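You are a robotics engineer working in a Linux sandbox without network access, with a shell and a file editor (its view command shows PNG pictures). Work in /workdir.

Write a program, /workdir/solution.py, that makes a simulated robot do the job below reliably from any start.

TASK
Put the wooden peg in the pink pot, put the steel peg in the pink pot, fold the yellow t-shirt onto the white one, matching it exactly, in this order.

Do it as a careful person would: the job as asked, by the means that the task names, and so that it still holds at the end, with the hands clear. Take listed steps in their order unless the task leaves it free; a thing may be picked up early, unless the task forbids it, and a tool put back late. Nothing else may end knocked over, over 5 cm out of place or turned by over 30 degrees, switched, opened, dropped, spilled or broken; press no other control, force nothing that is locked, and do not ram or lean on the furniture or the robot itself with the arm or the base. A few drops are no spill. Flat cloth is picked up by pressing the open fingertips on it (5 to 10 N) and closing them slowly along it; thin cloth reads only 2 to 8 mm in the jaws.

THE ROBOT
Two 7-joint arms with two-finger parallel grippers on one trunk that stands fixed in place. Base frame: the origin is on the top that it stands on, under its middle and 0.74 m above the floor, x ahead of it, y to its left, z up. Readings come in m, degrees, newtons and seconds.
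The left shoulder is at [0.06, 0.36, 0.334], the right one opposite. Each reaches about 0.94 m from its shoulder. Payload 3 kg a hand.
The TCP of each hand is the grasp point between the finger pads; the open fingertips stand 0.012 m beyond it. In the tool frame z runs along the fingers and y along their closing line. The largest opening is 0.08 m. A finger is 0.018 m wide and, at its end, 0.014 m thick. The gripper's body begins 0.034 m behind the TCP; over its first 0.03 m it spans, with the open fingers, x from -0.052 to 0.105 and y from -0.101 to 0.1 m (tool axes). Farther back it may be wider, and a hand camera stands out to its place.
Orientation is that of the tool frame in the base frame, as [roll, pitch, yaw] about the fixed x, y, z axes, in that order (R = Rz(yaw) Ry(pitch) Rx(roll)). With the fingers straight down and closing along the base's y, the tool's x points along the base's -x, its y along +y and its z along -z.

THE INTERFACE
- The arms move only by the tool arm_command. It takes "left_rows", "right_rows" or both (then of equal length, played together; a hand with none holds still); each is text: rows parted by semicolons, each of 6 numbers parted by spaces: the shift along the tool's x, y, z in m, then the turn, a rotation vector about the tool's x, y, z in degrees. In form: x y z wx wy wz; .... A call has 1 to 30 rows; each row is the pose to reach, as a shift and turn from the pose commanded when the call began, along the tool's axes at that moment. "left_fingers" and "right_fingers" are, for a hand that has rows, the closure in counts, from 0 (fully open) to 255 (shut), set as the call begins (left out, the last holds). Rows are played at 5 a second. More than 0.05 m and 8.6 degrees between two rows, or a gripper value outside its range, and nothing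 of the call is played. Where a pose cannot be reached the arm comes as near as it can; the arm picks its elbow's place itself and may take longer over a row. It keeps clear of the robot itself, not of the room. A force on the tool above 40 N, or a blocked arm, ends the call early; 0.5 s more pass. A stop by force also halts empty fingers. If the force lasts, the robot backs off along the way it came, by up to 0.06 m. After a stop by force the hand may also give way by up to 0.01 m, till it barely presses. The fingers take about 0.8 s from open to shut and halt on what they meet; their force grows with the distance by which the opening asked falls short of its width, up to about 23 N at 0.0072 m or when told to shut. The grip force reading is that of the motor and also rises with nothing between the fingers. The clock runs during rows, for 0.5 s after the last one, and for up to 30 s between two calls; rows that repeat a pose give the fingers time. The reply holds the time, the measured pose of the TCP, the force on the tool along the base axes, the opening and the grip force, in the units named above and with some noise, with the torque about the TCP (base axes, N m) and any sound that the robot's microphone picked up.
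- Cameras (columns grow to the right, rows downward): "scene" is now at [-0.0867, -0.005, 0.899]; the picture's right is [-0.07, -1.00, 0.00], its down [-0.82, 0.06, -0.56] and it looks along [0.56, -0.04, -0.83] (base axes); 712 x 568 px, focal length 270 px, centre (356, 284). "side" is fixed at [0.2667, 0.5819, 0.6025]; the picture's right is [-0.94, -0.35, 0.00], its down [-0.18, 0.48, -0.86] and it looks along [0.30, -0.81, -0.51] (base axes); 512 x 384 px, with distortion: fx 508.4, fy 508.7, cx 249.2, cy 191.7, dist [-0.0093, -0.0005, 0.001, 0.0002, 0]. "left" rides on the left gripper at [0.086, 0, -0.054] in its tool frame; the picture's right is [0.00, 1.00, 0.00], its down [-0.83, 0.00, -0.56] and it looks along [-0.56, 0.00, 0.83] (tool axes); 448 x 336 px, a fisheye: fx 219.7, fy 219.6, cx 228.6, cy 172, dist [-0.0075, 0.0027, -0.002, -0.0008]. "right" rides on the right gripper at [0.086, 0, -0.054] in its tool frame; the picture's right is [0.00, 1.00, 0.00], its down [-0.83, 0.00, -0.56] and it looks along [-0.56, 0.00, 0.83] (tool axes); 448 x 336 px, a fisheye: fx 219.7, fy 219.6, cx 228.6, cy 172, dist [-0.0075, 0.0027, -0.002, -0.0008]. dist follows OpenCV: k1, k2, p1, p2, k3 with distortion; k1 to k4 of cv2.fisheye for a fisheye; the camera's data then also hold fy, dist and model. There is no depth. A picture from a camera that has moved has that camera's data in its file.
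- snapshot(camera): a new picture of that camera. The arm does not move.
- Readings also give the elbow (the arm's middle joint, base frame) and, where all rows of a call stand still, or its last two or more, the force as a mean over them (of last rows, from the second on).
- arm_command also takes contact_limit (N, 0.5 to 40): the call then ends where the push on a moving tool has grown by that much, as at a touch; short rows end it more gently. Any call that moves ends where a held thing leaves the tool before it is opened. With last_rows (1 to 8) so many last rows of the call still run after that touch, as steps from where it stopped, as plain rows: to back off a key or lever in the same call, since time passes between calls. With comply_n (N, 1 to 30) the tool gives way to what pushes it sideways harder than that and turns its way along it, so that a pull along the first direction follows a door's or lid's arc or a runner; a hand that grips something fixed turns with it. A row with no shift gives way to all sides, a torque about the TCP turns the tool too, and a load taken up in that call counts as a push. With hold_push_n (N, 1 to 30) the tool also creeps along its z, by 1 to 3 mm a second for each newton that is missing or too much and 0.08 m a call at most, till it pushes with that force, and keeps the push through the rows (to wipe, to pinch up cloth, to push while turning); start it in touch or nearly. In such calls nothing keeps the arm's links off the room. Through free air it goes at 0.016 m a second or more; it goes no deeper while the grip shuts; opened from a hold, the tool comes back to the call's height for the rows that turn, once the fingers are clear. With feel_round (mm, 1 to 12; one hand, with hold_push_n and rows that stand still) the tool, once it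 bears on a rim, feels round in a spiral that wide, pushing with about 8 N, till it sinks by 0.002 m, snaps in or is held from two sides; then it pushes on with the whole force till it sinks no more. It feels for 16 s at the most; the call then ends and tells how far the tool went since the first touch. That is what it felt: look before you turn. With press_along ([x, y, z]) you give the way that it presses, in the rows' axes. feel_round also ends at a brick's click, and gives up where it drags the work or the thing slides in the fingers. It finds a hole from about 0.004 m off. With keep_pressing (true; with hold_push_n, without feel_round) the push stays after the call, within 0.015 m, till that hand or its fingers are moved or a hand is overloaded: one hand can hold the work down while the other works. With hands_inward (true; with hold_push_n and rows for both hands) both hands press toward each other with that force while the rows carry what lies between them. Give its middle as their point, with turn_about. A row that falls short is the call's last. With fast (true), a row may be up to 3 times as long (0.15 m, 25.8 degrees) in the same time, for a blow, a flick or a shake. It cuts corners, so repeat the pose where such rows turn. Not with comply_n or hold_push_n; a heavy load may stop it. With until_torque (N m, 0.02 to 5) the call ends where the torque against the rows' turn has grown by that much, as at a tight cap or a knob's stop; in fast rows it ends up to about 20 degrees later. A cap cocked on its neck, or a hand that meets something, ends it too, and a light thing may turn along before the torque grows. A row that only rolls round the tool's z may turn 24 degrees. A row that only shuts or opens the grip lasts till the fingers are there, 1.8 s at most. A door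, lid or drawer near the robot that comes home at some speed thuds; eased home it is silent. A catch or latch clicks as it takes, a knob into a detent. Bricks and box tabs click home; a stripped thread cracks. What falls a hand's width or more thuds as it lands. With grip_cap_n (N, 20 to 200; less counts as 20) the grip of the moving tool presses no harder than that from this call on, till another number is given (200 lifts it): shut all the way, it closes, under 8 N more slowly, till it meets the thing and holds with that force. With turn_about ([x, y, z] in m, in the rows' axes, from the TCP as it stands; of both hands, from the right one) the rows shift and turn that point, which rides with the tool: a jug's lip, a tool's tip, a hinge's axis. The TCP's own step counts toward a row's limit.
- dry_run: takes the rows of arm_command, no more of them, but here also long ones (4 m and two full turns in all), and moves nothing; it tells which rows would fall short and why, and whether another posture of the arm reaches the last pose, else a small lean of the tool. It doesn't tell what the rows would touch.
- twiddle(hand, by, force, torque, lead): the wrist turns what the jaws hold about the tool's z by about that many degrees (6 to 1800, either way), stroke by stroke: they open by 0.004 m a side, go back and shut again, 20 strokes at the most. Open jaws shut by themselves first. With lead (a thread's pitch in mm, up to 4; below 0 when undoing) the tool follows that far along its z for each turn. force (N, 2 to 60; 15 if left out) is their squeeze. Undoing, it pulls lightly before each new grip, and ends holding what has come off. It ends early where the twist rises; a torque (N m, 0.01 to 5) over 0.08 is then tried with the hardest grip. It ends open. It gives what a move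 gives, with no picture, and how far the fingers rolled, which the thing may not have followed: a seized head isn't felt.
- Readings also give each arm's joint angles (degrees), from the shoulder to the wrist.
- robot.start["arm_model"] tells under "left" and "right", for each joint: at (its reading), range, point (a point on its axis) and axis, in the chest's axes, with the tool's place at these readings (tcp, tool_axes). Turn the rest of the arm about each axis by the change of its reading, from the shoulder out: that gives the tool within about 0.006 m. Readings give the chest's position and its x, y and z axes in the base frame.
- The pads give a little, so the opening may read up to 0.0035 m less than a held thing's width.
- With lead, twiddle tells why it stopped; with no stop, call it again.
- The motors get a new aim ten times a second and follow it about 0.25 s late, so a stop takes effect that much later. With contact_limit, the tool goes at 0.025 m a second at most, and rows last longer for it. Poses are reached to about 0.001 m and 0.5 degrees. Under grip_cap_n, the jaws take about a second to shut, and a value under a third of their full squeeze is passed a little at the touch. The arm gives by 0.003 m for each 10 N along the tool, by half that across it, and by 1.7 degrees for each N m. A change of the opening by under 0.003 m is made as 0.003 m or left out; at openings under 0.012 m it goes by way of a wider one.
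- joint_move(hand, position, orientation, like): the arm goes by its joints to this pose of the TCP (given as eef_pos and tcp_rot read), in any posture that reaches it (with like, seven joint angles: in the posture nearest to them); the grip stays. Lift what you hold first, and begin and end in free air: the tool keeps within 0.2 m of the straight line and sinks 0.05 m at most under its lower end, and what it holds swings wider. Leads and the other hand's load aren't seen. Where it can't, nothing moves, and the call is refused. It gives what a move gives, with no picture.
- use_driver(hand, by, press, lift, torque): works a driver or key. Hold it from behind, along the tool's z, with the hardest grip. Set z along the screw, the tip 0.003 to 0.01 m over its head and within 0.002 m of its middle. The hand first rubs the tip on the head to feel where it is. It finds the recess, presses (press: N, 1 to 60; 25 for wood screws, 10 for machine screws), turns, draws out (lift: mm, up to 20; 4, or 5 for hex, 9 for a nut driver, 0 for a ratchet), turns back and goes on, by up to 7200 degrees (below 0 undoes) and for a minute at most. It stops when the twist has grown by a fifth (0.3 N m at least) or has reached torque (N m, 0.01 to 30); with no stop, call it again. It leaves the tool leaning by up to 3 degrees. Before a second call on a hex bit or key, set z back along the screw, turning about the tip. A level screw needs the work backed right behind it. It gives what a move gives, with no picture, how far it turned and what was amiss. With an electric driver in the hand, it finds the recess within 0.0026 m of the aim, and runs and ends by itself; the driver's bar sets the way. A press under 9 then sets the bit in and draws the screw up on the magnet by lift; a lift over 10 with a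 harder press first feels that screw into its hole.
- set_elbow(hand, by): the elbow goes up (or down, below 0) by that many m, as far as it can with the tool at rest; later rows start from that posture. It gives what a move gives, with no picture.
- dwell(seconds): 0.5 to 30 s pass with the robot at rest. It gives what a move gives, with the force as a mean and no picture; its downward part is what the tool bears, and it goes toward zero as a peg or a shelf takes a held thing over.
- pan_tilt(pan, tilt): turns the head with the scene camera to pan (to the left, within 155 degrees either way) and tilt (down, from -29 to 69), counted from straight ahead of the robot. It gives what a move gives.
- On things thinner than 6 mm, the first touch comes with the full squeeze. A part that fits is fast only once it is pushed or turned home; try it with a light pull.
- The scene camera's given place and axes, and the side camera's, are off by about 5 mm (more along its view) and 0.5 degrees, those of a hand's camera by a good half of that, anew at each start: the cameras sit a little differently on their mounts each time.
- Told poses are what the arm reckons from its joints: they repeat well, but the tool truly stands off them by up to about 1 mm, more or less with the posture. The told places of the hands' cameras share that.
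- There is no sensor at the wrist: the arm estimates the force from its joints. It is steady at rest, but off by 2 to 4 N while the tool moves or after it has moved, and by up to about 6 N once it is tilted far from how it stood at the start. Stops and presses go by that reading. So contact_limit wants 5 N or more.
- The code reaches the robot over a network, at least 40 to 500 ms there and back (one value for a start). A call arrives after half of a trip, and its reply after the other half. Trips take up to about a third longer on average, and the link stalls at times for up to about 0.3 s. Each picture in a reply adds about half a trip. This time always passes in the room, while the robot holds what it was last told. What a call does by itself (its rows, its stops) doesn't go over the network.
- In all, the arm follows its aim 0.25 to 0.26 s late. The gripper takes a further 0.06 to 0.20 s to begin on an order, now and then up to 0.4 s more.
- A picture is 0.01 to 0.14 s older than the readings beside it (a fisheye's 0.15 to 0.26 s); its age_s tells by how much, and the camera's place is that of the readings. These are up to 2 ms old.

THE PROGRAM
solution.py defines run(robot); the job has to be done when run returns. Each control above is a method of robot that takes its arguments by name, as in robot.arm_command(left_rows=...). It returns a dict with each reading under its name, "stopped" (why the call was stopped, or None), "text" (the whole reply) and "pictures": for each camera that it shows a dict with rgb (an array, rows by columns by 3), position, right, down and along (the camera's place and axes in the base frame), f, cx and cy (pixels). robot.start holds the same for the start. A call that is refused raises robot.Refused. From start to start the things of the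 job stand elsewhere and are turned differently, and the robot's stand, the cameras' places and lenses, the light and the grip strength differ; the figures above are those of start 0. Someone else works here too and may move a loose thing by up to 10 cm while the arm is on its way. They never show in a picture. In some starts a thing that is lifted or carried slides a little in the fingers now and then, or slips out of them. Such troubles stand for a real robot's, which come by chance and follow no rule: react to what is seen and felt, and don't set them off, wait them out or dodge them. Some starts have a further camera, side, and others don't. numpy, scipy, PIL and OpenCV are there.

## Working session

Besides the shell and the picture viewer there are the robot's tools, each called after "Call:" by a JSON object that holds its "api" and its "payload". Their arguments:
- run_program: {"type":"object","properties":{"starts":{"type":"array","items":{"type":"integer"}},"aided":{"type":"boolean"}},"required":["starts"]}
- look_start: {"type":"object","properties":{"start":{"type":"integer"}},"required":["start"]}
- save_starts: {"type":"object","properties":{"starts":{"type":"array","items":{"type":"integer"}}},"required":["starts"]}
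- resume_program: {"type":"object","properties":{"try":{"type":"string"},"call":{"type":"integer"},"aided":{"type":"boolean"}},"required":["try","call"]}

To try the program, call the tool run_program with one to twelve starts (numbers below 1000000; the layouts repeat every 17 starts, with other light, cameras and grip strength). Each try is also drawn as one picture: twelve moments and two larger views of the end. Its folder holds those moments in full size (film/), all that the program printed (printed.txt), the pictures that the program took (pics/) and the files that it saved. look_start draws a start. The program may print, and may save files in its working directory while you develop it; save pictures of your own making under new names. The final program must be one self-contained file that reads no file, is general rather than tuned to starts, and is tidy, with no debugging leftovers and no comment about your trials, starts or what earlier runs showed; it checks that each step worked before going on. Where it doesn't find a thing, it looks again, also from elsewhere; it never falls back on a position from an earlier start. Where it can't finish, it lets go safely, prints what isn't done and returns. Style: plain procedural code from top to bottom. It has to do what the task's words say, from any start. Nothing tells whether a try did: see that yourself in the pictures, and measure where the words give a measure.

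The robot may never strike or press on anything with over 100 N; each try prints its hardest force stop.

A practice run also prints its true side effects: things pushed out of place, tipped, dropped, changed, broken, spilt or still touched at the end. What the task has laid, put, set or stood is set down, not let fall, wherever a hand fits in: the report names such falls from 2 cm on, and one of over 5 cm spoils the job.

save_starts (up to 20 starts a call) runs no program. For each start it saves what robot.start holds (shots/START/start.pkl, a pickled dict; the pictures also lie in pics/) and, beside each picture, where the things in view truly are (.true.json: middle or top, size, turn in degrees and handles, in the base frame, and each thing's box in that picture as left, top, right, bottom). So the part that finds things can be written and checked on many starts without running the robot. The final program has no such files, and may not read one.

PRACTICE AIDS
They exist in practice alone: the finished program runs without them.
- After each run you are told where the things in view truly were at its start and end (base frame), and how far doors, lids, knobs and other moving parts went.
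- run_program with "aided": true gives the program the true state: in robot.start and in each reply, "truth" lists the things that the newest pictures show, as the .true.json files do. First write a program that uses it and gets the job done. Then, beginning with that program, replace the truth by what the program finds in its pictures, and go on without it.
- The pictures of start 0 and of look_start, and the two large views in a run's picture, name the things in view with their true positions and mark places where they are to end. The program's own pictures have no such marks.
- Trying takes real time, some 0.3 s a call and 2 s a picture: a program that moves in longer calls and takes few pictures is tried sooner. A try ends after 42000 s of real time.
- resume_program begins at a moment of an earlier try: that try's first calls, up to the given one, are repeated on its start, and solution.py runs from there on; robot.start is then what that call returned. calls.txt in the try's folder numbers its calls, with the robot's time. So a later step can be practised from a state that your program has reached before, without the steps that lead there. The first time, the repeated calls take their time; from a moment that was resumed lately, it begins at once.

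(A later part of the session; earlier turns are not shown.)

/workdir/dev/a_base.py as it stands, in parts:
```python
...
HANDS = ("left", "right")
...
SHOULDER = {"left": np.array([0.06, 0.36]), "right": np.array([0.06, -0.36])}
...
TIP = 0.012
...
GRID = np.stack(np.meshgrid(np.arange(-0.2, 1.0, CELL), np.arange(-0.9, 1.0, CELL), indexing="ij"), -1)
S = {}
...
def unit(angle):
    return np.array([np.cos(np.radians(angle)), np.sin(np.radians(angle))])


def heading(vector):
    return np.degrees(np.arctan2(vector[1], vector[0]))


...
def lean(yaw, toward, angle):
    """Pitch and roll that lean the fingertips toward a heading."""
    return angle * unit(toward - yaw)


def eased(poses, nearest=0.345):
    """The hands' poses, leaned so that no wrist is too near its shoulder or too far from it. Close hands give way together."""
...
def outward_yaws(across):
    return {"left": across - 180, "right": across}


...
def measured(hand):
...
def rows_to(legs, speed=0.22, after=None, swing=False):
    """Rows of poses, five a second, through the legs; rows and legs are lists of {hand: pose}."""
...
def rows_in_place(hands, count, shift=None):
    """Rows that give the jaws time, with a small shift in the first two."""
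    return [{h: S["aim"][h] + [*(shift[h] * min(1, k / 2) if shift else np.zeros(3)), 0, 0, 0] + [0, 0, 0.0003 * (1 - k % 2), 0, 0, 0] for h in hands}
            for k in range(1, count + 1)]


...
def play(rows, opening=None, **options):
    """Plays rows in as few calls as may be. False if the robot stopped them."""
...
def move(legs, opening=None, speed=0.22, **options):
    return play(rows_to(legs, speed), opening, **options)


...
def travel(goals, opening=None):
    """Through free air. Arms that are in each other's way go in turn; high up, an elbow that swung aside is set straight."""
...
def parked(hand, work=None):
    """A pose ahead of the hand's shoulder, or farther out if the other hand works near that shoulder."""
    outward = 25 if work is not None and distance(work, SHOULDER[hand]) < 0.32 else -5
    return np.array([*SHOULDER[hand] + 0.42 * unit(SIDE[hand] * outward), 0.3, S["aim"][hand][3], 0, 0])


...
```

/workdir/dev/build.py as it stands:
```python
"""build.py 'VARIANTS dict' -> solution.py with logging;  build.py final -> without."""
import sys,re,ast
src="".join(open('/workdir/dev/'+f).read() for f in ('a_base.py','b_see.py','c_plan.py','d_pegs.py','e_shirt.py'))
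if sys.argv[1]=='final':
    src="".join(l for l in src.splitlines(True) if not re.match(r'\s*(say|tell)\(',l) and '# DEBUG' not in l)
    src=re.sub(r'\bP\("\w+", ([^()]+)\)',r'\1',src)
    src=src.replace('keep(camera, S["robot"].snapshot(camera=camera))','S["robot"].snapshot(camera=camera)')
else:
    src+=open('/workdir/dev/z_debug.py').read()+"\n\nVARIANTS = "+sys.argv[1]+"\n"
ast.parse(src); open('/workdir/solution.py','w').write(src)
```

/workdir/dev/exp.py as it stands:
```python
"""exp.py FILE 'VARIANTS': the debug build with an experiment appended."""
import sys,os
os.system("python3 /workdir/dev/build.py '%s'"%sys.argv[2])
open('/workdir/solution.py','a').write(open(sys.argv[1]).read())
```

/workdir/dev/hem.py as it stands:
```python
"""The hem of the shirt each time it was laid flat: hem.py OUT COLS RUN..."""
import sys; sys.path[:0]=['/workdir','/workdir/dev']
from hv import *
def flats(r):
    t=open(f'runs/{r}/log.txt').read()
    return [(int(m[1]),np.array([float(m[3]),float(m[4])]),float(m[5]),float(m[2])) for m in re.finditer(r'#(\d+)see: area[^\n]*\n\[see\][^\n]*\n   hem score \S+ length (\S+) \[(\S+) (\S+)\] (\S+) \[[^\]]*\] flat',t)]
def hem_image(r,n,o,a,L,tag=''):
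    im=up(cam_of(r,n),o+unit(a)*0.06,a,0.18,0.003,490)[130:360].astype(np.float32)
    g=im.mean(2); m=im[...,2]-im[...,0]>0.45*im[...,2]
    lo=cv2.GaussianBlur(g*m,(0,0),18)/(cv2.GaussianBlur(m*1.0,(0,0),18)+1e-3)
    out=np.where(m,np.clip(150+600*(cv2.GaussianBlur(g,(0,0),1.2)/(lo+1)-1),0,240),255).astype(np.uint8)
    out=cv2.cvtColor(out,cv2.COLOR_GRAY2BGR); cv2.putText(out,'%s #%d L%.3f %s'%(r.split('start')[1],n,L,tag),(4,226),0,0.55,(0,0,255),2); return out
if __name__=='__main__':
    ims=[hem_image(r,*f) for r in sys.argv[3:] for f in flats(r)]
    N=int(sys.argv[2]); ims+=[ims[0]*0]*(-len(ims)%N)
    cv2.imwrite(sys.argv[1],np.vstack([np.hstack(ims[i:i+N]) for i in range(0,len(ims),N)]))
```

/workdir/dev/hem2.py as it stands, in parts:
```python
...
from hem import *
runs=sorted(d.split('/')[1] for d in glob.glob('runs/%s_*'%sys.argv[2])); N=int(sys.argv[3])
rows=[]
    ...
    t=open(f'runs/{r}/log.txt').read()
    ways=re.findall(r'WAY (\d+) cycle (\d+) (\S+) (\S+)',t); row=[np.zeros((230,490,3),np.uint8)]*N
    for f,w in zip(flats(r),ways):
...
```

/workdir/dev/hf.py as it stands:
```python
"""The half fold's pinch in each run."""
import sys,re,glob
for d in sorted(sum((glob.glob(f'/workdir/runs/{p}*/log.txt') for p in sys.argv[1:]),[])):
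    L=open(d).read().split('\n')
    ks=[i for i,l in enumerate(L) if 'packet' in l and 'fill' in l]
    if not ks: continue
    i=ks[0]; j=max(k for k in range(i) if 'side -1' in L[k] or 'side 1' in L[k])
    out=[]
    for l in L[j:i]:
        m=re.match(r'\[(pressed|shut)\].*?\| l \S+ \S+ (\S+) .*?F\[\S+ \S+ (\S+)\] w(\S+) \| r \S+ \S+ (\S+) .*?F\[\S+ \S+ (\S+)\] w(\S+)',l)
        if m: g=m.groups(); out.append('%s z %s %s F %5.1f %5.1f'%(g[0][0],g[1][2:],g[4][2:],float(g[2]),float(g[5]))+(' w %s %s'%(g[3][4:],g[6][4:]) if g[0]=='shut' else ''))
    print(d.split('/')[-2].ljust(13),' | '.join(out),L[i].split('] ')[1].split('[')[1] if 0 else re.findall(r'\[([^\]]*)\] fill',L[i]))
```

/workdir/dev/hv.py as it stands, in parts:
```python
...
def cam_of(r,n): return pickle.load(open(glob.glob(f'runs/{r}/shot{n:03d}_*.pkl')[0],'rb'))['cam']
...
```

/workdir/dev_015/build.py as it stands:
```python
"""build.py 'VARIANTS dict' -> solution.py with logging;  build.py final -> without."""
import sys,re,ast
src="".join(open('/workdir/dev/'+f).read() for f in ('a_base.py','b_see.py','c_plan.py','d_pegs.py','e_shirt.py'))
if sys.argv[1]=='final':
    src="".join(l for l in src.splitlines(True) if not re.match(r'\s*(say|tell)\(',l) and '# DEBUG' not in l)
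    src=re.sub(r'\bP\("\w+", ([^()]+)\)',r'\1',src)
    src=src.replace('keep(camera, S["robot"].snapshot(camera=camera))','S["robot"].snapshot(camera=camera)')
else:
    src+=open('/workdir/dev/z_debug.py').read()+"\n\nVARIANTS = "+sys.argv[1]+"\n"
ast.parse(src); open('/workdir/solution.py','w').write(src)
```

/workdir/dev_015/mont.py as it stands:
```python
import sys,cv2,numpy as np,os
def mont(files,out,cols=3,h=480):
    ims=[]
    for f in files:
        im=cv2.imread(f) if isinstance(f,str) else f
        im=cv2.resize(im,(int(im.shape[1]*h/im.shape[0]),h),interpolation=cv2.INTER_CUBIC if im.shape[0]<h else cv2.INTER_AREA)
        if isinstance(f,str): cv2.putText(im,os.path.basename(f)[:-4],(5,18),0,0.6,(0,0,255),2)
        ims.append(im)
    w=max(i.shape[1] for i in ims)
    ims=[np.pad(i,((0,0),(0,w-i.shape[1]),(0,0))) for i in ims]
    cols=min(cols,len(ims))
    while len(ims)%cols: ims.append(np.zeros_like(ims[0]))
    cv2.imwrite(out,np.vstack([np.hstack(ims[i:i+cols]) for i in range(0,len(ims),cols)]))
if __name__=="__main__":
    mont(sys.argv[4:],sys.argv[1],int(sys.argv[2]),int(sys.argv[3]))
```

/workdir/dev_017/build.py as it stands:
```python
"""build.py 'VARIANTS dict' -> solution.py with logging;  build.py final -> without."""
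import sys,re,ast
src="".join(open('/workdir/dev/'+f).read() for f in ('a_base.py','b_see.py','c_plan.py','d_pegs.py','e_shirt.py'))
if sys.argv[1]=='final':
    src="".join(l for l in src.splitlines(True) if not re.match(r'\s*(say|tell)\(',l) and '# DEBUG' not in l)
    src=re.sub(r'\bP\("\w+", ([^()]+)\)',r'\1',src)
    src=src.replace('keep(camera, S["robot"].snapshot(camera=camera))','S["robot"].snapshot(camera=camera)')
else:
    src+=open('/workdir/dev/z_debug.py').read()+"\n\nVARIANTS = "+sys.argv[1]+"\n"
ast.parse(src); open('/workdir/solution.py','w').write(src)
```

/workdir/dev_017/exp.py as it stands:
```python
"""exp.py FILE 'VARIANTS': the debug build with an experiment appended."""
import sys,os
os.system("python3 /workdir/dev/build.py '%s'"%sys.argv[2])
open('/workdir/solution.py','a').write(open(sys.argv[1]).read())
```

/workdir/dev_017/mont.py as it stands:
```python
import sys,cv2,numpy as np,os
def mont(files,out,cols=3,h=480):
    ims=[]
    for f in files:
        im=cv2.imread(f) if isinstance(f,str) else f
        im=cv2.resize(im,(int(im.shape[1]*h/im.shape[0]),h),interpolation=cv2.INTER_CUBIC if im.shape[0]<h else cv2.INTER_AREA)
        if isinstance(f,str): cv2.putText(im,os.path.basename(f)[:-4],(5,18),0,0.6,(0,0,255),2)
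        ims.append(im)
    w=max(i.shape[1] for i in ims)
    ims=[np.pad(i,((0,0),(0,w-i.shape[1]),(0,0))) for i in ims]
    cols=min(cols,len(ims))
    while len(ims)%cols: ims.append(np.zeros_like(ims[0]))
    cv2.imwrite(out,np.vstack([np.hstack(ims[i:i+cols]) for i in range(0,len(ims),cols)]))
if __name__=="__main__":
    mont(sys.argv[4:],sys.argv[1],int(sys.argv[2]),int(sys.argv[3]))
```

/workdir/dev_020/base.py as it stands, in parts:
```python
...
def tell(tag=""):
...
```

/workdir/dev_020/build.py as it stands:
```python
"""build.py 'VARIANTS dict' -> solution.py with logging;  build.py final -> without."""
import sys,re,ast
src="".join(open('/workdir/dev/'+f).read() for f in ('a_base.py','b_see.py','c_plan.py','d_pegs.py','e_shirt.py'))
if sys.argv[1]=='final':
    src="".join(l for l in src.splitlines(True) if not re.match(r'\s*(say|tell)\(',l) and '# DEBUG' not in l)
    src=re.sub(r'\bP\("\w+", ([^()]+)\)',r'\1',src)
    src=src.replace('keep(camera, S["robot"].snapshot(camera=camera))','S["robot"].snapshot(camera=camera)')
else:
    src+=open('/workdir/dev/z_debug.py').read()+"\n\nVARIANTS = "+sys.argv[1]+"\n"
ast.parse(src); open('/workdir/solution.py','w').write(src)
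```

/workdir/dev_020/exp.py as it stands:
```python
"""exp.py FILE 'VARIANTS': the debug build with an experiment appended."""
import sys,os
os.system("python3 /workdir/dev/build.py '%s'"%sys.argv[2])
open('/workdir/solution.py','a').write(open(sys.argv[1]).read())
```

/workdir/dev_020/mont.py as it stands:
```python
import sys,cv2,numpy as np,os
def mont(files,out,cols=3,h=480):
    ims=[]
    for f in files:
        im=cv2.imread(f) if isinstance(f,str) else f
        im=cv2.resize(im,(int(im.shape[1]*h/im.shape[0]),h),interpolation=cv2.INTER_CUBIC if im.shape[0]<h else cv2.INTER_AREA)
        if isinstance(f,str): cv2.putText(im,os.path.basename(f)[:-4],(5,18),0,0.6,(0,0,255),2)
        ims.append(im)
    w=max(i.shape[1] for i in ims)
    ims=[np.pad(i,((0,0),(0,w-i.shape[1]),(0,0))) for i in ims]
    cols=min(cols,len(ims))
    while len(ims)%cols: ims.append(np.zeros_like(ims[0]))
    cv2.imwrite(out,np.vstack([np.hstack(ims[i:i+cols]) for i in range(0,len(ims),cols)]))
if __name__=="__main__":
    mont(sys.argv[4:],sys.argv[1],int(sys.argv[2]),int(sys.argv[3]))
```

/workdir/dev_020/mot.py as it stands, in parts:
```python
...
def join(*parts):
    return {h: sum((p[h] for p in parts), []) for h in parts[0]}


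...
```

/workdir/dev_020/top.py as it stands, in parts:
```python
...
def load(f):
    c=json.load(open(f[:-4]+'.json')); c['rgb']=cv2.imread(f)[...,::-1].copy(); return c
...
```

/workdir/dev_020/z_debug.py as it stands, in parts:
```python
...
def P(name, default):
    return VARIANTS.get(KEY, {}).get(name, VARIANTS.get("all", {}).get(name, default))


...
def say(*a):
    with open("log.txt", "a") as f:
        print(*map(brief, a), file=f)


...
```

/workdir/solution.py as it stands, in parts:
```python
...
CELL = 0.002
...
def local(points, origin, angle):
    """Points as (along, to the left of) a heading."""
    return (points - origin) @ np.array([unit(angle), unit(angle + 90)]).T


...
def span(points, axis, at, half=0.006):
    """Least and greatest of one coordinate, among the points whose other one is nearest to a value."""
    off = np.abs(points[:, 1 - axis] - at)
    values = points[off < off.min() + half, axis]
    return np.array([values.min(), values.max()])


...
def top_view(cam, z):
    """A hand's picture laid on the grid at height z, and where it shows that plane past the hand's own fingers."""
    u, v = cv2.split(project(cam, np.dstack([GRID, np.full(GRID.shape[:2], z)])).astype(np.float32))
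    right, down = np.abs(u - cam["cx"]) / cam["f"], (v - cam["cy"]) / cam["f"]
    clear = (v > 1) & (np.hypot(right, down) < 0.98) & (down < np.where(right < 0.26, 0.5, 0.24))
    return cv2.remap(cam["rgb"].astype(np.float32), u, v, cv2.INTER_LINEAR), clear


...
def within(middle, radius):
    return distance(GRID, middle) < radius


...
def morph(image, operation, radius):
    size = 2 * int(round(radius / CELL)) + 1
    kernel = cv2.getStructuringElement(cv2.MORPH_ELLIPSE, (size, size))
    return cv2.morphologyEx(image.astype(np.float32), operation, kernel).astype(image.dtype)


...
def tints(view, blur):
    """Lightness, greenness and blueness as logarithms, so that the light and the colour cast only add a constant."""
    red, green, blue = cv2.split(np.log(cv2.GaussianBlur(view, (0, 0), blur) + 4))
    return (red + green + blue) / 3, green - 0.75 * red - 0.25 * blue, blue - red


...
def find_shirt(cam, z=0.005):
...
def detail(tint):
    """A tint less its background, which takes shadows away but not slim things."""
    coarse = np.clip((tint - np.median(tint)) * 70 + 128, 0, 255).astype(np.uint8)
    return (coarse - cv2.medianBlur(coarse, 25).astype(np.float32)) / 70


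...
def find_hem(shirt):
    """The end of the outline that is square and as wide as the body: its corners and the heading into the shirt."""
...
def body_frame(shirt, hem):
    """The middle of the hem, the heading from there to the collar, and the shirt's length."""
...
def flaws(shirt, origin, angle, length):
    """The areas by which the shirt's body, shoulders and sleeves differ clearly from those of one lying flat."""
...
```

```bash
cd /workdir; cat > dev/x3.py <<'E'


def run(robot):
    S.update(robot=robot, reply=robot.start, moving=[], away=None, table=np.ones(GRID.shape[:2], bool))
    S["aim"] = {hand: measured(hand) for hand in HANDS}
    r = P("r", 0.32)
    places = {"left": SHOULDER["left"] + unit(-66) * r, "right": SHOULDER["right"] + unit(46) * r}
    yaws = outward_yaws(118)
    at = lambda z, pitch=0: {h: np.array([*places[h], TIP + z, yaws[h], *lean(yaws[h], heading(SHOULDER[h] - places[h]), pitch)]) for h in HANDS}
    travel({h: parked(h) for h in HANDS})
    travel(eased(at(0.17)), 0.036)
    move([at(0.085), at(0.016)])
    force = lambda: " ".join("%5.1f(%.1f)" % (S["reply"][h + "_wrist_force"][2], 1000 * (measured(h)[2] - TIP)) for h in HANDS)
    for repeat in range(3):
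        for depth, hold in ((0.001, 0), (0.002, 0), (0.003, 0), (0.001, 6), (0.001, 8)):
            out = []
            ok = play(rows_to([at(-depth)], 0.025), 0.036)
            out += ["P", ok or S["reply"]["stopped"][:90], force()]
            shift = {h: np.array([*unit(28) * 0.014, 0]) for h in HANDS}
            try:
                ok = play(rows_in_place(HANDS, 4, shift), 0, **({"hold_push_n": hold} if hold else {}))
            except robot.Refused as e:
                say("refused", str(e)[:200])
            out += ["C", ok or S["reply"]["stopped"][:90], force()]
            say("depth", depth, "hold", hold, "t", S["reply"]["time_s"], *out)
            play(rows_to([at(0.016)], 0.08), 0.036)
    tell("end")
    say(S["reply"]["left_joint angles"], S["reply"]["right_joint angles"])
    move([at(0.1)])
E
python3 dev/exp.py dev/x3.py '{"all":{"r":0.32},1:{"r":0.30},2:{"r":0.34},3:{"r":0.36},4:{"r":0.38},5:{"r":0.33}}'; python3 - <<'E'
import json,glob
for k in range(6):
    f=glob.glob(f'/workdir/shots/{k}/**/*scene*.true.json',recursive=True)
    if f:
        t=json.load(open(f[0])); t=t if isinstance(t,list) else t.get('things',t)
        print(k,[(x['name'][:10],[round(v,2) for v in (x.get('centre') or x.get('middle') or x.get('top'))[:2]]) for x in t])
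E
```

```text
0 [('wooden peg', [0.64, -0.23]), ('pink pot', [0.46, -0.3]), ('steel peg', [0.62, -0.35]), ('yellow t-s', [0.52, 0.08]), ('folded whi', [0.57, 0.45])]
1 [('wooden peg', [0.65, -0.15]), ('pink pot', [0.51, -0.15]), ('steel peg', [0.61, -0.29]), ('yellow t-s', [0.52, 0.18])]
2 [('wooden peg', [0.63, -0.17]), ('pink pot', [0.47, -0.27]), ('steel peg', [0.61, -0.31]), ('yellow t-s', [0.52, 0.18])]
3 [('wooden peg', [0.61, -0.12]), ('pink pot', [0.47, -0.21]), ('steel peg', [0.61, -0.27]), ('yellow t-s', [0.52, 0.16]), ('folded whi', [0.54, 0.54]), ('folded blu', [0.54, 0.54])]
4 [('wooden peg', [0.65, -0.18]), ('pink pot', [0.52, -0.23]), ('steel peg', [0.65, -0.28]), ('yellow t-s', [0.52, 0.16])]
5 [('wooden peg', [0.61, -0.14]), ('pink pot', [0.47, -0.24]), ('steel peg', [0.61, -0.27]), ('yellow t-s', [0.52, 0.18])]
```

Call:
{"api": "run_program", "payload": {"starts": [0,1,2,3,4,5], "aided": true}}

```text
start 0: the program ran to its end; ended at 70 s after 49 calls; force stops 17, the hardest at 61 N; side effects: none; picture: runs/024_start0/film.png
truly, at the start (base frame, m): wooden peg middle [0.642, -0.232, 0.008], turned 88.0 degrees; pink pot middle [0.456, -0.303, 0.025], turned -18.0 degrees; steel peg middle [0.62, -0.354, 0.008], turned 94.0 degrees; yellow t-shirt middle [0.523, 0.079, 0.032], its own corners (two of the hem, then the upper outer ends) [[0.444, 0.075, 0.001], [0.516, 0.083, 0.001], [0.572, -0.019, 0.001], [0.468, 0.156, 0.001]], the middle of its top edge [0.607, 0.057, 0.005], 20% lying open; folded white t-shirt middle [0.566, 0.453, 0.031], turned 89.0 degrees
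truly, at the end (base frame, m): wooden peg middle [0.642, -0.232, 0.008], turned 88.0 degrees; pink pot middle [0.456, -0.303, 0.025], turned -18.0 degrees; steel peg middle [0.62, -0.354, 0.008], turned 94.0 degrees; yellow t-shirt middle [0.523, 0.079, 0.032], its own corners (two of the hem, then the upper outer ends) [[0.444, 0.075, 0.001], [0.516, 0.083, 0.001], [0.572, -0.019, 0.001], [0.468, 0.156, 0.001]], the middle of its top edge [0.607, 0.057, 0.005], 20% lying open

start 1: the program ran to its end; ended at 67 s after 49 calls; force stops 17, the hardest at 99 N; side effects: none; picture: runs/024_start1/film.png
truly, at the start (base frame, m): wooden peg middle [0.646, -0.149, 0.008], turned -71.0 degrees; pink pot middle [0.513, -0.149, 0.025], turned -68.0 degrees; steel peg middle [0.614, -0.293, 0.008], turned 85.0 degrees; yellow t-shirt middle [0.523, 0.179, 0.032], its own corners (two of the hem, then the upper outer ends) [[0.444, 0.175, 0.001], [0.516, 0.183, 0.001], [0.572, 0.081, 0.001], [0.468, 0.256, 0.001]], the middle of its top edge [0.607, 0.157, 0.005], 20% lying open
truly, at the end (base frame, m): wooden peg middle [0.646, -0.149, 0.008], turned -71.0 degrees; pink pot middle [0.513, -0.149, 0.025], turned -68.0 degrees; steel peg middle [0.614, -0.293, 0.008], turned 85.0 degrees; yellow t-shirt middle [0.523, 0.179, 0.032], its own corners (two of the hem, then the upper outer ends) [[0.444, 0.175, 0.001], [0.516, 0.183, 0.001], [0.572, 0.081, 0.001], [0.468, 0.256, 0.001]], the middle of its top edge [0.607, 0.157, 0.005], 20% lying open

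start 2: the program ran to its end; ended at 68 s after 49 calls; force stops 20, the hardest at 72 N; side effects: none; picture: runs/024_start2/film.png
truly, at the start (base frame, m): wooden peg middle [0.631, -0.171, 0.008], turned -175.0 degrees; pink pot middle [0.473, -0.267, 0.025], turned 109.0 degrees; steel peg middle [0.615, -0.311, 0.008], turned -99.0 degrees; yellow t-shirt middle [0.523, 0.179, 0.032], its own corners (two of the hem, then the upper outer ends) [[0.444, 0.175, 0.001], [0.516, 0.183, 0.001], [0.572, 0.081, 0.001], [0.468, 0.256, 0.001]], the middle of its top edge [0.607, 0.157, 0.005], 20% lying open
truly, at the end (base frame, m): wooden peg middle [0.631, -0.171, 0.008], turned -175.0 degrees; pink pot middle [0.473, -0.267, 0.025], turned 109.0 degrees; steel peg middle [0.615, -0.311, 0.008], turned -99.0 degrees; yellow t-shirt middle [0.523, 0.179, 0.032], its own corners (two of the hem, then the upper outer ends) [[0.444, 0.175, 0.001], [0.516, 0.183, 0.001], [0.572, 0.081, 0.001], [0.468, 0.256, 0.001]], the middle of its top edge [0.607, 0.157, 0.005], 20% lying open

start 3: the program ran to its end; ended at 84 s after 49 calls; force stops 15, the hardest at 72 N; side effects: none; picture: runs/024_start3/film.png
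truly, at the start (base frame, m): wooden peg middle [0.613, -0.123, 0.008], turned -54.0 degrees; pink pot middle [0.47, -0.215, 0.025], turned -54.0 degrees; steel peg middle [0.607, -0.271, 0.008], turned 59.0 degrees; yellow t-shirt middle [0.517, 0.161, 0.032], its own corners (two of the hem, then the upper outer ends) [[0.596, 0.165, 0.001], [0.524, 0.157, 0.001], [0.468, 0.259, 0.001], [0.572, 0.084, 0.001]], the middle of its top edge [0.433, 0.183, 0.005], 20% lying open; folded white t-shirt middle [0.54, 0.539, 0.031], turned 87.0 degrees; folded blue t-shirt middle [0.541, 0.539, 0.01], turned 84.0 degrees
truly, at the end (base frame, m): wooden peg middle [0.613, -0.123, 0.008], turned -54.0 degrees; pink pot middle [0.47, -0.215, 0.025], turned -54.0 degrees; steel peg middle [0.607, -0.271, 0.008], turned 59.0 degrees; yellow t-shirt middle [0.517, 0.161, 0.032], its own corners (two of the hem, then the upper outer ends) [[0.596, 0.165, 0.001], [0.524, 0.157, 0.001], [0.468, 0.259, 0.001], [0.572, 0.084, 0.001]], the middle of its top edge [0.433, 0.183, 0.005], 20% lying open

start 4: the program ran to its end; ended at 63 s after 49 calls; force stops 17, the hardest at 79 N; side effects: none; picture: runs/024_start4/film.png
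truly, at the start (base frame, m): wooden peg middle [0.647, -0.185, 0.008], turned 149.0 degrees; pink pot middle [0.515, -0.225, 0.025], turned 39.0 degrees; steel peg middle [0.645, -0.278, 0.008], turned 98.0 degrees; yellow t-shirt middle [0.517, 0.161, 0.032], its own corners (two of the hem, then the upper outer ends) [[0.596, 0.165, 0.001], [0.524, 0.157, 0.001], [0.468, 0.259, 0.001], [0.572, 0.084, 0.001]], the middle of its top edge [0.433, 0.183, 0.005], 20% lying open
truly, at the end (base frame, m): wooden peg middle [0.647, -0.185, 0.008], turned 149.0 degrees; pink pot middle [0.515, -0.225, 0.025], turned 39.0 degrees; steel peg middle [0.645, -0.278, 0.008], turned 98.0 degrees; yellow t-shirt middle [0.517, 0.161, 0.032], its own corners (two of the hem, then the upper outer ends) [[0.596, 0.165, 0.001], [0.524, 0.157, 0.001], [0.468, 0.259, 0.001], [0.572, 0.084, 0.001]], the middle of its top edge [0.433, 0.183, 0.005], 20% lying open

start 5: the program ran to its end; ended at 73 s after 49 calls; force stops 17, the hardest at 126 N; side effects: none; picture: runs/024_start5/film.png
truly, at the start (base frame, m): wooden peg middle [0.612, -0.142, 0.008], turned 103.0 degrees; pink pot middle [0.467, -0.243, 0.025], turned -39.0 degrees; steel peg middle [0.609, -0.268, 0.008], turned 94.0 degrees; yellow t-shirt middle [0.523, 0.179, 0.032], its own corners (two of the hem, then the upper outer ends) [[0.444, 0.175, 0.001], [0.516, 0.183, 0.001], [0.572, 0.081, 0.001], [0.468, 0.256, 0.001]], the middle of its top edge [0.607, 0.157, 0.005], 20% lying open
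truly, at the end (base frame, m): wooden peg middle [0.612, -0.142, 0.008], turned 103.0 degrees; pink pot middle [0.467, -0.243, 0.025], turned -39.0 degrees; steel peg middle [0.609, -0.268, 0.008], turned 94.0 degrees; yellow t-shirt middle [0.523, 0.179, 0.032], its own corners (two of the hem, then the upper outer ends) [[0.444, 0.175, 0.001], [0.516, 0.183, 0.001], [0.572, 0.081, 0.001], [0.468, 0.256, 0.001]], the middle of its top edge [0.607, 0.157, 0.005], 20% lying open
```

```bash
cd /workdir; for k in 1 0 5 2 3 4; do echo "== start $k"; grep -v resync runs/024_start$k/log.txt | sed -E 's/stopped in row ([0-9]+) \((l|r)[a-z]* hand\): the force on the tool passed its limit at ([0-9]+) N[^ ]* \(the[a-z ]*/STOP \2\1:\3 /g' | cut -c1-170; done
```

```text
== start 1
depth 0.0010 hold 0 t 11 P True   5.3(0.1)   4.7(0.5) C STOP r3:74 -0.7(0.2)   1.1(0.6)
depth 0.0020 hold 0 t 15 P STOP r4:47 2.3(0.0)  -0.1(0.7) C STOP r3:40 1.7(0.2)  -0.6(0.6)
depth 0.0030 hold 0 t 19 P STOP r4:70 1.0(0.1)  -0.4(0.7) C True   0.8(0.2)   2.3(0.6)
depth 0.0010 hold 6 t 23 P STOP r4:40 0.3(0.0)   3.3(0.5) C True   6.1(0.2)   4.1(0.6)
depth 0.0010 hold 8 t 28 P STOP r4:59 0.6(0.3)   2.1(0.7) C True   8.3(0.0)   7.5(0.5)
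depth 0.0010 hold 0 t 31 P STOP r4:40 0.5(0.3)   1.1(0.7) C True   1.1(0.1)   0.9(0.7)
depth 0.0020 hold 0 t 35 P True   7.7(0.1)  11.2(0.6) C STOP r3:74 1.4(0.4)   0.2(0.7)
depth 0.0030 hold 0 t 39 P STOP l4:40 3.5(0.1)   2.0(0.6) C True   0.3(0.0)   1.9(0.6)
depth 0.0010 hold 6 t 42 P True   4.2(0.0)   5.8(0.4) C STOP r3:72 0.5(0.2)   3.5(0.7)
depth 0.0010 hold 8 t 46 P True   4.8(0.3)   9.5(0.5) C STOP r3:75 0.6(0.3)   1.2(0.7)
depth 0.0010 hold 0 t 49 P True   7.7(0.3)   4.9(0.7) C STOP r3:67 0.0(0.3)   1.6(0.6)
depth 0.0020 hold 0 t 53 P True   8.6(0.0)   9.5(0.6) C STOP r3:99 0.5(0.0)   1.9(0.6)
depth 0.0030 hold 0 t 57 P True  10.1(0.2)  12.6(0.4) C STOP l2:61 0.2(0.3)   0.7(1.3)
depth 0.0010 hold 6 t 61 P STOP r4:43 9.5(0.2)  -0.3(0.8) C True   4.7(0.1)   4.3(0.7)
depth 0.0010 hold 8 t 65 P STOP l4:55 1.6(0.1)   6.0(0.8) C STOP r3:40 -0.3(0.1)   1.8(0.9)
[end] t=65.8 real=177 | l 0.182 0.086 0.028 -62 -0 0 F[0.5, 0.0, -0.3] w0.0360 | r 0.269 -0.145 0.027 118 -0 0 F[0.5, 0.6, 0.5] w0.0361
[59 14 -4 167 -45 -1.400 38] [45 13 -4 170 -16 -3 -60]
== start 0
depth 0.0010 hold 0 t 12 P True   3.0(0.3)   4.1(0.3) C STOP r3:54 -1.3(0.3)   0.2(1.3)
depth 0.0020 hold 0 t 16 P STOP l4:40 1.4(0.6)   0.8(0.4) C STOP r4:40 1.2(0.3)  -0.1(0.6)
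depth 0.0030 hold 0 t 20 P STOP r4:54 0.8(0.9)   2.2(0.4) C True  -0.3(0.4)   0.9(0.5)
depth 0.0010 hold 6 t 23 P True   8.4(0.2)   2.6(0.3) C STOP r2:53 0.3(0.4)   0.2(0.7)
depth 0.0010 hold 8 t 28 P STOP r4:40 1.4(0.3)   0.5(0.4) C True   6.2(0.3)   7.8(0.2)
depth 0.0010 hold 0 t 31 P True  15.3(0.1)  13.3(0.6) C STOP l2:59 0.1(0.4)  -0.6(0.5)
depth 0.0020 hold 0 t 35 P STOP r4:40 1.1(0.3)  -0.3(0.3) C True   0.3(0.3)   0.2(0.3)
depth 0.0030 hold 0 t 40 P STOP r4:40 1.4(0.5)  -0.5(0.2) C True  -0.3(0.4)  -1.0(0.4)
depth 0.0010 hold 6 t 44 P STOP r4:40 1.0(0.5)   0.3(0.4) C True   6.8(0.4)   5.8(0.3)
depth 0.0010 hold 8 t 48 P True  14.9(0.2)  13.1(0.3) C STOP r2:60 4.6(0.2)   0.5(1.3)
depth 0.0010 hold 0 t 52 P STOP l4:40 1.9(0.5)  -0.2(0.5) C True   0.8(0.5)  -0.4(0.4)
depth 0.0020 hold 0 t 56 P STOP l4:40 1.8(0.4)  -0.3(0.6) C STOP r3:40 -1.7(0.6)  -0.8(0.8)
depth 0.0030 hold 0 t 60 P STOP l4:40 1.9(0.1)   0.8(0.3) C True   0.2(0.4)   0.9(0.3)
depth 0.0010 hold 6 t 64 P True   4.2(0.2)   3.9(0.2) C STOP r3:54 0.1(0.2)  -0.6(1.6)
depth 0.0010 hold 8 t 68 P True   1.2(0.3)   8.9(0.4) C STOP r3:61 1.0(0.7)   2.4(2.0)
[end] t=69.0 real=182 | l 0.190 0.068 0.028 -62 -0 0 F[1.0, 1.4, -0.7] w0.0359 | r 0.282 -0.130 0.026 118 -0 0 F[1.2, 1.3, -1.4] w0.0355
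[56 15 0.700 165 -36 0.400 31] [42 15 -1.400 166 -20 -1.100 -58]
== start 5
depth 0.0010 hold 0 t 10 P True   3.3(0.7)   4.3(0.5) C STOP r3:48 -1.9(0.9)   1.3(1.1)
depth 0.0020 hold 0 t 14 P STOP l4:49 0.4(0.7)  -0.6(0.4) C True  -2.5(0.7)  -1.0(0.4)
depth 0.0030 hold 0 t 19 P STOP l4:44 -0.5(0.8)  -1.2(0.4) C True  -1.1(0.8)   0.1(0.3)
depth 0.0010 hold 6 t 23 P STOP r4:40 0.6(0.9)  -0.7(0.5) C True   8.4(0.8)   3.6(0.5)
depth 0.0010 hold 8 t 27 P STOP l4:40 0.0(0.8)   0.0(2.1) C True  11.5(0.7)   5.0(0.3)
depth 0.0010 hold 0 t 31 P True  18.1(0.7)  15.4(0.5) C STOP r2:126 -2.3(0.8)   2.9(1.4)
depth 0.0020 hold 0 t 36 P STOP r4:44 -0.6(0.8)   0.3(0.2) C True  -1.1(1.4)  -0.1(0.6)
depth 0.0030 hold 0 t 40 P STOP l4:40 -0.3(0.9)  -0.2(1.0) C True  -2.7(0.8)  -0.5(0.6)
depth 0.0010 hold 6 t 44 P STOP l4:40 -1.1(0.7)   1.6(0.3) C STOP r3:40 -0.3(0.8)   0.5(0.3)
depth 0.0010 hold 8 t 49 P STOP l4:40 -1.3(0.9)   0.5(0.6) C True  11.9(0.8)   9.6(0.3)
depth 0.0010 hold 0 t 53 P STOP l4:42 2.6(0.7)  -0.2(2.2) C True  -0.4(0.7)   0.1(1.9)
depth 0.0020 hold 0 t 58 P STOP l4:40 -0.3(1.0)   0.5(0.7) C True  -1.7(1.5)   0.0(0.4)
depth 0.0030 hold 0 t 62 P STOP r4:40 -0.8(0.5)  -0.8(0.3) C STOP r4:40 0.2(1.2)   0.0(0.4)
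depth 0.0010 hold 6 t 66 P True   5.9(0.9)   6.1(0.4) C STOP r3:61 -0.7(0.9)  -1.7(0.5)
depth 0.0010 hold 8 t 70 P STOP l4:40 -2.8(0.9)  -0.5(0.4) C True  12.0(0.6)   9.7(0.4)
[end] t=71.1 real=190 | l 0.195 0.059 0.023 -62 0 -0 F[1.2, -1.0, -1.6] w0.0360 | r 0.289 -0.123 0.024 118 -0 0 F[0.4, -0.7, -1.3] w0.0360
[57 16 0.200 164 -33 0.100 29] [42 16 -0.500 165 -19 -0.400 -58]
== start 2
depth 0.0010 hold 0 t 10 P True   2.1(0.0)   2.0(0.5) C STOP l3:51 0.0(-0.1)   0.2(0.6)
depth 0.0020 hold 0 t 14 P STOP r4:55 2.5(0.0)   1.2(0.3) C True  -0.4(0.1)   0.0(0.7)
depth 0.0030 hold 0 t 18 P STOP l4:40 1.3(0.1)   1.4(0.5) C True  -0.7(0.0)   0.3(0.4)
depth 0.0010 hold 6 t 22 P STOP r4:40 -0.2(0.8)  -0.4(0.3) C STOP r3:40 -0.6(0.7)   1.3(0.4)
depth 0.0010 hold 8 t 26 P STOP r4:42 3.4(0.0)   0.2(0.3) C True  10.0(-0.1)   8.4(0.4)
depth 0.0010 hold 0 t 30 P STOP r4:40 1.0(0.2)  -1.0(0.3) C True   0.6(0.6)   0.9(0.3)
depth 0.0020 hold 0 t 33 P True   6.7(-0.1)   8.4(0.2) C STOP r2:70 -0.9(-0.1)   3.0(1.3)
depth 0.0030 hold 0 t 37 P STOP l4:40 0.6(-0.1)   1.4(0.5) C STOP r4:50 -0.5(0.1)   0.5(0.5)
depth 0.0010 hold 6 t 42 P STOP l4:40 0.0(0.1)   1.8(0.5) C True   6.7(-0.2)   3.9(0.5)
depth 0.0010 hold 8 t 46 P STOP l4:40 0.6(-0.3)   4.6(0.4) C True  11.1(-0.1)  11.0(0.3)
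depth 0.0010 hold 0 t 49 P STOP l3:43 0.8(-0.1)  -0.1(0.2) C STOP r3:40 -0.5(-0.1)   0.9(0.4)
depth 0.0020 hold 0 t 53 P STOP r4:40 -0.1(0.1)   0.9(0.3) C STOP r3:40 -1.1(-0.1)   2.4(0.4)
depth 0.0030 hold 0 t 58 P STOP l4:46 -0.4(0.1)   1.2(0.4) C True   0.0(-0.1)  -0.7(0.3)
depth 0.0010 hold 6 t 62 P STOP l4:47 1.0(-0.1)   2.0(0.4) C True   7.0(-0.1)   4.1(0.4)
depth 0.0010 hold 8 t 66 P STOP l4:45 0.4(-0.3)   1.2(0.5) C True   6.4(-0.1)   7.4(0.4)
[end] t=66.8 real=172 | l 0.199 0.051 0.026 -62 -0 -0 F[1.1, -0.7, -0.9] w0.0360 | r 0.296 -0.116 0.025 118 -0 0 F[-0.9, 0.5, 0.5] w0.0360
[53 16 4 162 -33 2.200 28] [41 16 0.900 163 -17 1.000 -59]
== start 3
depth 0.0010 hold 0 t 12 P True   6.5(0.2)   3.6(0.1) C STOP l3:53 1.7(0.4)   3.9(0.2)
depth 0.0020 hold 0 t 17 P True  10.3(0.0)   7.9(0.4) C STOP l2:72 6.7(0.1)   1.5(0.5)
depth 0.0030 hold 0 t 22 P STOP r4:40 1.1(0.0)   1.2(0.2) C True   1.2(0.3)   1.2(0.4)
depth 0.0010 hold 6 t 27 P True   5.2(0.1)   6.5(0.3) C STOP r3:54 0.4(0.1)   0.7(0.2)
depth 0.0010 hold 8 t 32 P True   3.3(0.1)   4.4(0.4) C STOP l2:45 21.7(0.2)   2.1(0.3)
depth 0.0010 hold 0 t 37 P STOP r4:42 2.2(0.6)   1.1(0.3) C True   1.9(0.2)   1.6(0.5)
depth 0.0020 hold 0 t 42 P STOP l4:40 2.3(-0.1)   1.5(0.2) C True   0.5(0.2)   1.2(0.3)
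depth 0.0030 hold 0 t 47 P STOP l4:40 2.9(0.1)   1.6(0.4) C True   1.1(0.2)   1.1(0.3)
depth 0.0010 hold 6 t 52 P STOP l4:40 0.8(0.3)   1.8(0.2) C True  10.4(0.2)   6.9(0.2)
depth 0.0010 hold 8 t 57 P STOP l4:40 1.6(0.0)   1.3(0.7) C True  10.3(0.0)   6.3(0.2)
depth 0.0010 hold 0 t 62 P STOP l4:40 1.6(0.0)   0.0(0.8) C True   1.1(0.2)  -0.3(0.9)
depth 0.0020 hold 0 t 67 P True   7.4(0.0)   8.9(0.3) C STOP r3:54 0.5(0.2)   0.6(0.6)
depth 0.0030 hold 0 t 71 P True  11.4(0.1)  14.7(0.2) C STOP r2:52 0.2(0.2)   1.4(0.3)
depth 0.0010 hold 6 t 76 P True   5.2(0.2)   5.4(0.2) C STOP l2:40 1.2(0.5)   1.0(0.2)
depth 0.0010 hold 8 t 81 P True   7.3(0.3)   5.2(0.3) C STOP r4:40 1.3(0.2)   1.5(0.7)
[end] t=82.0 real=202 | l 0.206 0.032 0.028 -62 0 -0 F[-0.8, 1.7, -0.5] w0.0360 | r 0.310 -0.101 0.027 118 -0 0 F[-0.3, 0.8, -1.1] w0.0360
[47 17 10 158 -37 5 31] [38 17 4 160 -17 4 -60]
== start 4
depth 0.0010 hold 0 t 9 P True   7.2(0.6)   2.5(0.3) C STOP r3:40 3.6(0.6)   1.0(0.2)
depth 0.0020 hold 0 t 13 P STOP r4:40 1.1(0.8)  -0.4(0.2) C True  -0.5(0.7)   1.4(0.4)
depth 0.0030 hold 0 t 17 P STOP l4:46 1.0(0.6)  -0.2(1.1) C True   0.3(0.6)   1.4(2.1)
depth 0.0010 hold 6 t 21 P STOP l4:40 1.9(0.6)   0.7(1.5) C True   8.9(0.5)   2.4(0.2)
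depth 0.0010 hold 8 t 25 P STOP l4:40 2.3(0.7)   0.8(0.5) C STOP r4:40 1.7(0.6)   0.2(0.2)
depth 0.0010 hold 0 t 29 P STOP r4:40 8.9(0.5)   0.7(0.2) C True   0.9(0.6)   0.2(0.2)
depth 0.0020 hold 0 t 33 P STOP r4:40 1.4(0.8)   1.3(0.3) C True   1.6(0.6)   1.9(0.2)
depth 0.0030 hold 0 t 36 P True  12.7(0.7)   7.9(0.4) C STOP r2:42 1.3(0.9)   0.4(0.9)
depth 0.0010 hold 6 t 40 P True   7.6(0.4)   6.3(0.3) C STOP r3:64 0.7(0.7)   0.1(0.6)
depth 0.0010 hold 8 t 43 P True  10.6(0.4)   3.7(0.4) C STOP r3:61 0.4(0.8)   1.9(0.5)
depth 0.0010 hold 0 t 46 P STOP l4:40 2.7(0.7)   0.7(0.3) C STOP r3:40 -0.3(0.8)   1.4(0.3)
depth 0.0020 hold 0 t 50 P True  13.1(0.6)   6.9(0.1) C STOP l2:79 0.7(0.7)   0.0(0.8)
depth 0.0030 hold 0 t 54 P STOP l4:40 1.6(0.6)   2.1(0.1) C True   1.8(0.6)   0.2(0.4)
depth 0.0010 hold 6 t 57 P True   6.8(0.5)   1.7(0.1) C STOP r4:42 1.7(0.6)  -1.1(0.2)
depth 0.0010 hold 8 t 61 P True   7.1(0.3)   2.4(0.1) C STOP l4:40 1.2(0.7)  -0.2(0.4)
[end] t=61.7 real=171 | l 0.215 0.013 0.028 -62 -0 -0 F[-0.2, 2.0, -1.0] w0.0360 | r 0.324 -0.087 0.028 118 0 -0 F[3.3, -1.1, -0.7] w0.0360
[51 18 9 156 -26 7 23] [36 18 6 157 -18 5 -59]
```

```bash
cd /workdir; python3 dev/build.py '{}'; cat > dev/tk.py <<'E'
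"""Hem features of each flat lay."""
import sys; sys.path[:0]=['/workdir','/workdir/dev']
from hem import *
import solution as so
so.say=lambda *a:None
S['near']=within(np.array([0.3,0]),0.65)
out=[]
for r in sorted(d.split('/')[1] for p in sys.argv[1:] for d in glob.glob('runs/%s_*'%p)):
    try: t=open(f'runs/{r}/log.txt').read()
    except: continue
    ways=re.findall(r'WAY (\d+) cycle (\d+)',t)
    F=flats(r)
    for i,f in enumerate(F):
        cam=cam_of(r,f[0]); sh=find_shirt(cam)
        if not sh: continue
        o,a,L=body_frame(sh,find_hem(sh))
        p=local(sh['points'],o,a)
        ts=np.arange(-0.14,0.141,0.02)
        prof=np.array([span(p,0,t_,0.01)[0] for t_ in ts])
        prof2=np.array([0.05-((np.abs(p[:,1]-t_)<0.01)&(p[:,0]<0.05)).sum()*CELL**2/0.02 for t_ in ts])
        view,_=top_view(cam,0.003)
        light=tints(view,0.8)[0]
        band=light-cv2.medianBlur(light,5) if 0 else detail(light)
        s,tt=cv2.split(local(GRID,o,a))
        zone=(s>0.008)&(s<0.2)&(np.abs(tt)<0.14)&morph(sh['mask'],cv2.MORPH_ERODE,0.008)
        out.append(dict(r=r,f=f,way=ways[i] if i<len(ways) else ('-',str(i)),last=i==len(F)-1,prof=prof2,L=L,dark=[(band[zone]<-k).sum()*CELL**2*1e4 for k in (0.03,0.05,0.08)],wrong=flaws(sh,o,a,L)))
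pickle.dump(out,open('/tmp/tk.pkl','wb'))
E
python3 dev/tk.py 018 020 021 023; python3 - <<'E'
import pickle,numpy as np
out=pickle.load(open('/tmp/tk.pkl','rb'))
for o in out:
    p=o['prof']*1000
    line=np.linspace(p[:2].mean(),p[-2:].mean(),15)
    d=p-line
    o['tuck']=np.convolve(d,np.ones(3)/3,'valid')[1:-1].max()
    if not o['r'].startswith('023'): print(o['r'],o['f'][0],'last' if o['last'] else '    ','L%.3f'%o['L'],'tuck %.1f'%o['tuck'],'dark',np.round(o['dark']),' '.join('%3.0f'%v for v in d))
for w in '012345':
    s=[o for o in out if o['r'].startswith('023') and o['way'][0]==w]
    print(w,'tuck',' '.join('%4.1f%s'%(o['tuck'],'*' if o['way'][1]=='0' else ' ') for o in s)); print('  dark',' '.join('%4.0f '%o['dark'][1] for o in s))
E
```

```text
018_start144 15 last L0.431 tuck 4.5 dark [24. 16. 11.]   1  -1   0   1   3   4   3   5   5   3   2  -3  -1   1  -1
018_start149 16 last L0.424 tuck -1.4 dark [62. 42. 22.]   4  -4  -6  -7  -6  -6  -6  -5  -5  -5  -3  -3  -1   0   0
018_start151 15 last L0.430 tuck 2.1 dark [29. 12.  3.]  -1   1   1   3   2   1   0   0   0   1   3   0  -0   1  -1
018_start153 16 last L0.430 tuck -1.2 dark [67. 45. 22.]   1  -1  -1  -1  -2  -2  -1  -1  -2  -1  -2  -2  -2  -1   1
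018_start154 16 last L0.424 tuck -1.3 dark [65. 51. 33.]   2  -1  -2  -3  -2  -2  -2  -2  -3  -2  -2  -2  -1  -1   1
018_start156 15 last L0.424 tuck -0.9 dark [48. 28. 13.]   1  -0  -1  -2  -2  -3  -4  -4  -3  -3  -3  -3  -1   1  -1
021_start206 16 last L0.426 tuck -0.4 dark [76. 55. 29.]   0  -1  -1  -0  -1  -0  -1  -2  -1  -1  -3  -1  -1   1  -0
021_start208 15 last L0.421 tuck 1.5 dark [56. 34. 15.]   0   0  -1  -0  -0  -2  -1  -1  -0   1   1   1   2   0  -1
021_start209 26 last L0.431 tuck 1.5 dark [71. 49. 28.]   1  -1  -0  -1  -1   0  -0  -1  -1   1   2   2   1   1  -1
021_start210 15 last L0.421 tuck -0.7 dark [18. 12.  8.]   3  -2  -4  -3  -3  -3  -4  -4  -4  -2  -2  -2  -0  -0  -0
021_start211 16 last L0.431 tuck -0.3 dark [31. 22. 15.]  -0   0  -2  -2  -2  -2  -2  -2  -1  -1  -1  -0   0  -1   0
021_start213 17 last L0.423 tuck -0.3 dark [88. 66. 38.]   0  -0  -0  -0  -1  -2  -1  -2  -2  -1  -1  -2  -2  -2   3
021_start214 15 last L0.431 tuck 0.9 dark [55. 29. 11.]   0  -0  -1  -1  -1  -1  -1   1   1  -0   0   0   1   1  -1
021_start215 15 last L0.424 tuck 2.6 dark [28.  9.  1.]  -2   2   3   3   2   1   2   2   1   1   2   2   2   1  -1
021_start216 16 last L0.429 tuck -0.7 dark [65. 45. 23.]   1  -1  -1  -2  -2  -3  -2  -3  -2  -2  -1  -1  -1  -0   0
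021_start218 15 last L0.430 tuck 7.2 dark [42. 22. 10.]  -1   1   7   8   7   6   6   6   6   6   6   6   6   3  -3
021_start219 15 last L0.428 tuck 1.6 dark [30. 17.  3.]  -1   1   1  -1   2   2   0   1  -0  -1  -4   0   1   1  -1
021_start220 16 last L0.427 tuck -0.9 dark [73. 48. 23.]   0  -1  -1  -1  -2  -2  -2  -2  -3  -2  -2  -1  -1  -1   1
0 tuck  0.2*  3.1   1.4  -1.0*  4.7   8.6   2.6   2.8  -0.1  -0.4   0.5   1.3 
  dark   52    29    30    23    38    14    23    29    20    21    35    26 
1 tuck  0.4  -0.8*  0.0   0.2   3.8*  0.2   1.2   0.8   0.2  -0.4   1.1   1.6 
  dark   29    62    30    12    24    18    24    27    19    22    21    31 
2 tuck  2.1   1.1   0.5*  2.2   1.9  -0.6  -0.6* -1.5   1.0   2.2  -1.2   1.8 
  dark   28    52    67    29    26    21    31    17    31    18    32    22 
3 tuck  2.7   4.7  -8.9   2.8   0.9   0.2* -0.3  -0.0   0.4   1.6*  0.5   2.1 
  dark   23    29   112    17    26    41    30    22    20    19    23    22 
4 tuck  2.5   0.6  -1.8   0.6   4.5  -0.9   0.2   1.0  -2.1*  6.2   1.1   5.6*
  dark   25    35    90    21    26    37    21    27    68    15    24    33 
5 tuck  1.2   0.7   1.1   1.5   4.1   0.6   1.0   0.3* -1.0  -0.8  -0.2*  1.2 
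  dark   20    30    56    25    26    19    20    26    36    16    35    10 
```

```bash
cd /workdir; python3 dev/hv.py v/m.png 021_start215 021_start218 021_start209 021_start210 021_start214 021_start208 021_start211 021_start216 021_start206; python3 dev/hf.py 021; python3 dev/hf.py 018
```

```text
021_start206  p z 016 017 F   9.2   7.4 | s z 016 016 F   7.2   9.9 w 32 24 ['0.206 0.188']
021_start208  p z 016 016 F   9.0   5.7 | s z 016 016 F   7.2   9.8 w 31 31 ['0.203 0.182']
021_start209  p z 017 015 F  11.4   5.8 | s z 017 015 F   7.5   5.6 w 23 30 ['0.205 0.197']
021_start210  p z 016 016 F   5.3   7.7 | s z 016 016 F   5.4   8.3 w 29 35 ['0.207 0.181']
021_start211  p z 017 016 F   6.2   7.8 | s z 016 017 F   8.7   5.3 w 34 31 ['0.214 0.183']
021_start213  p z 016 017 F  10.5   6.4 | s z 017 017 F   5.1  10.4 w 25 22 ['0.252 0.184']
021_start214  p z 017 016 F   4.6   5.8 | s z 016 016 F   7.8   8.7 w 31 32 ['0.204 0.191']
021_start215  p z 017 017 F  11.5   9.0 | s z 018 018 F   9.5  10.0 w 20 18 ['0.228 0.184']
021_start216  p z 017 017 F  10.1   8.3 | s z 017 017 F   7.4   9.5 w 27 24 ['0.209 0.186']
021_start218  p z 053 029 F   1.6  -1.7 | s z 051 027 F   1.0  -1.0 w 00 00 | p z 017 017 F   9.4   6.3 | s z 018 017 F   7.4   8.1 w 35 27 ['0.214 0.197']
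021_start219  p z 016 017 F   3.2   2.3 | s z 016 017 F  12.6   6.5 w 35 35 ['0.204 0.176']
021_start220  p z 016 016 F   6.4   5.9 | s z 017 016 F   7.9   5.3 w 26 24 ['0.207 0.193']
018_start144  p z 016 016 F   9.2   6.4 | s z 017 016 F   4.6  13.0 w 42 36 ['0.211 0.179']
018_start149  p z 017 017 F   8.6   8.5 | s z 017 017 F  10.8   8.9 w 24 24 ['0.215 0.184']
018_start151  p z 017 016 F   5.9   7.9 | s z 016 016 F   9.9  11.3 w 36 32 ['0.391 0.182']
018_start153  p z 017 016 F  13.2   7.8 | s z 017 016 F  10.3  11.4 w 18 25 ['0.214 0.177']
018_start154  p z 017 017 F   7.4   7.9 | s z 017 017 F   8.5  10.8 w 22 22 ['0.213 0.180']
018_start156  p z 016 016 F   4.6   5.6 | s z 016 016 F   7.2   8.5 w 31 31 ['0.206 0.184']
```

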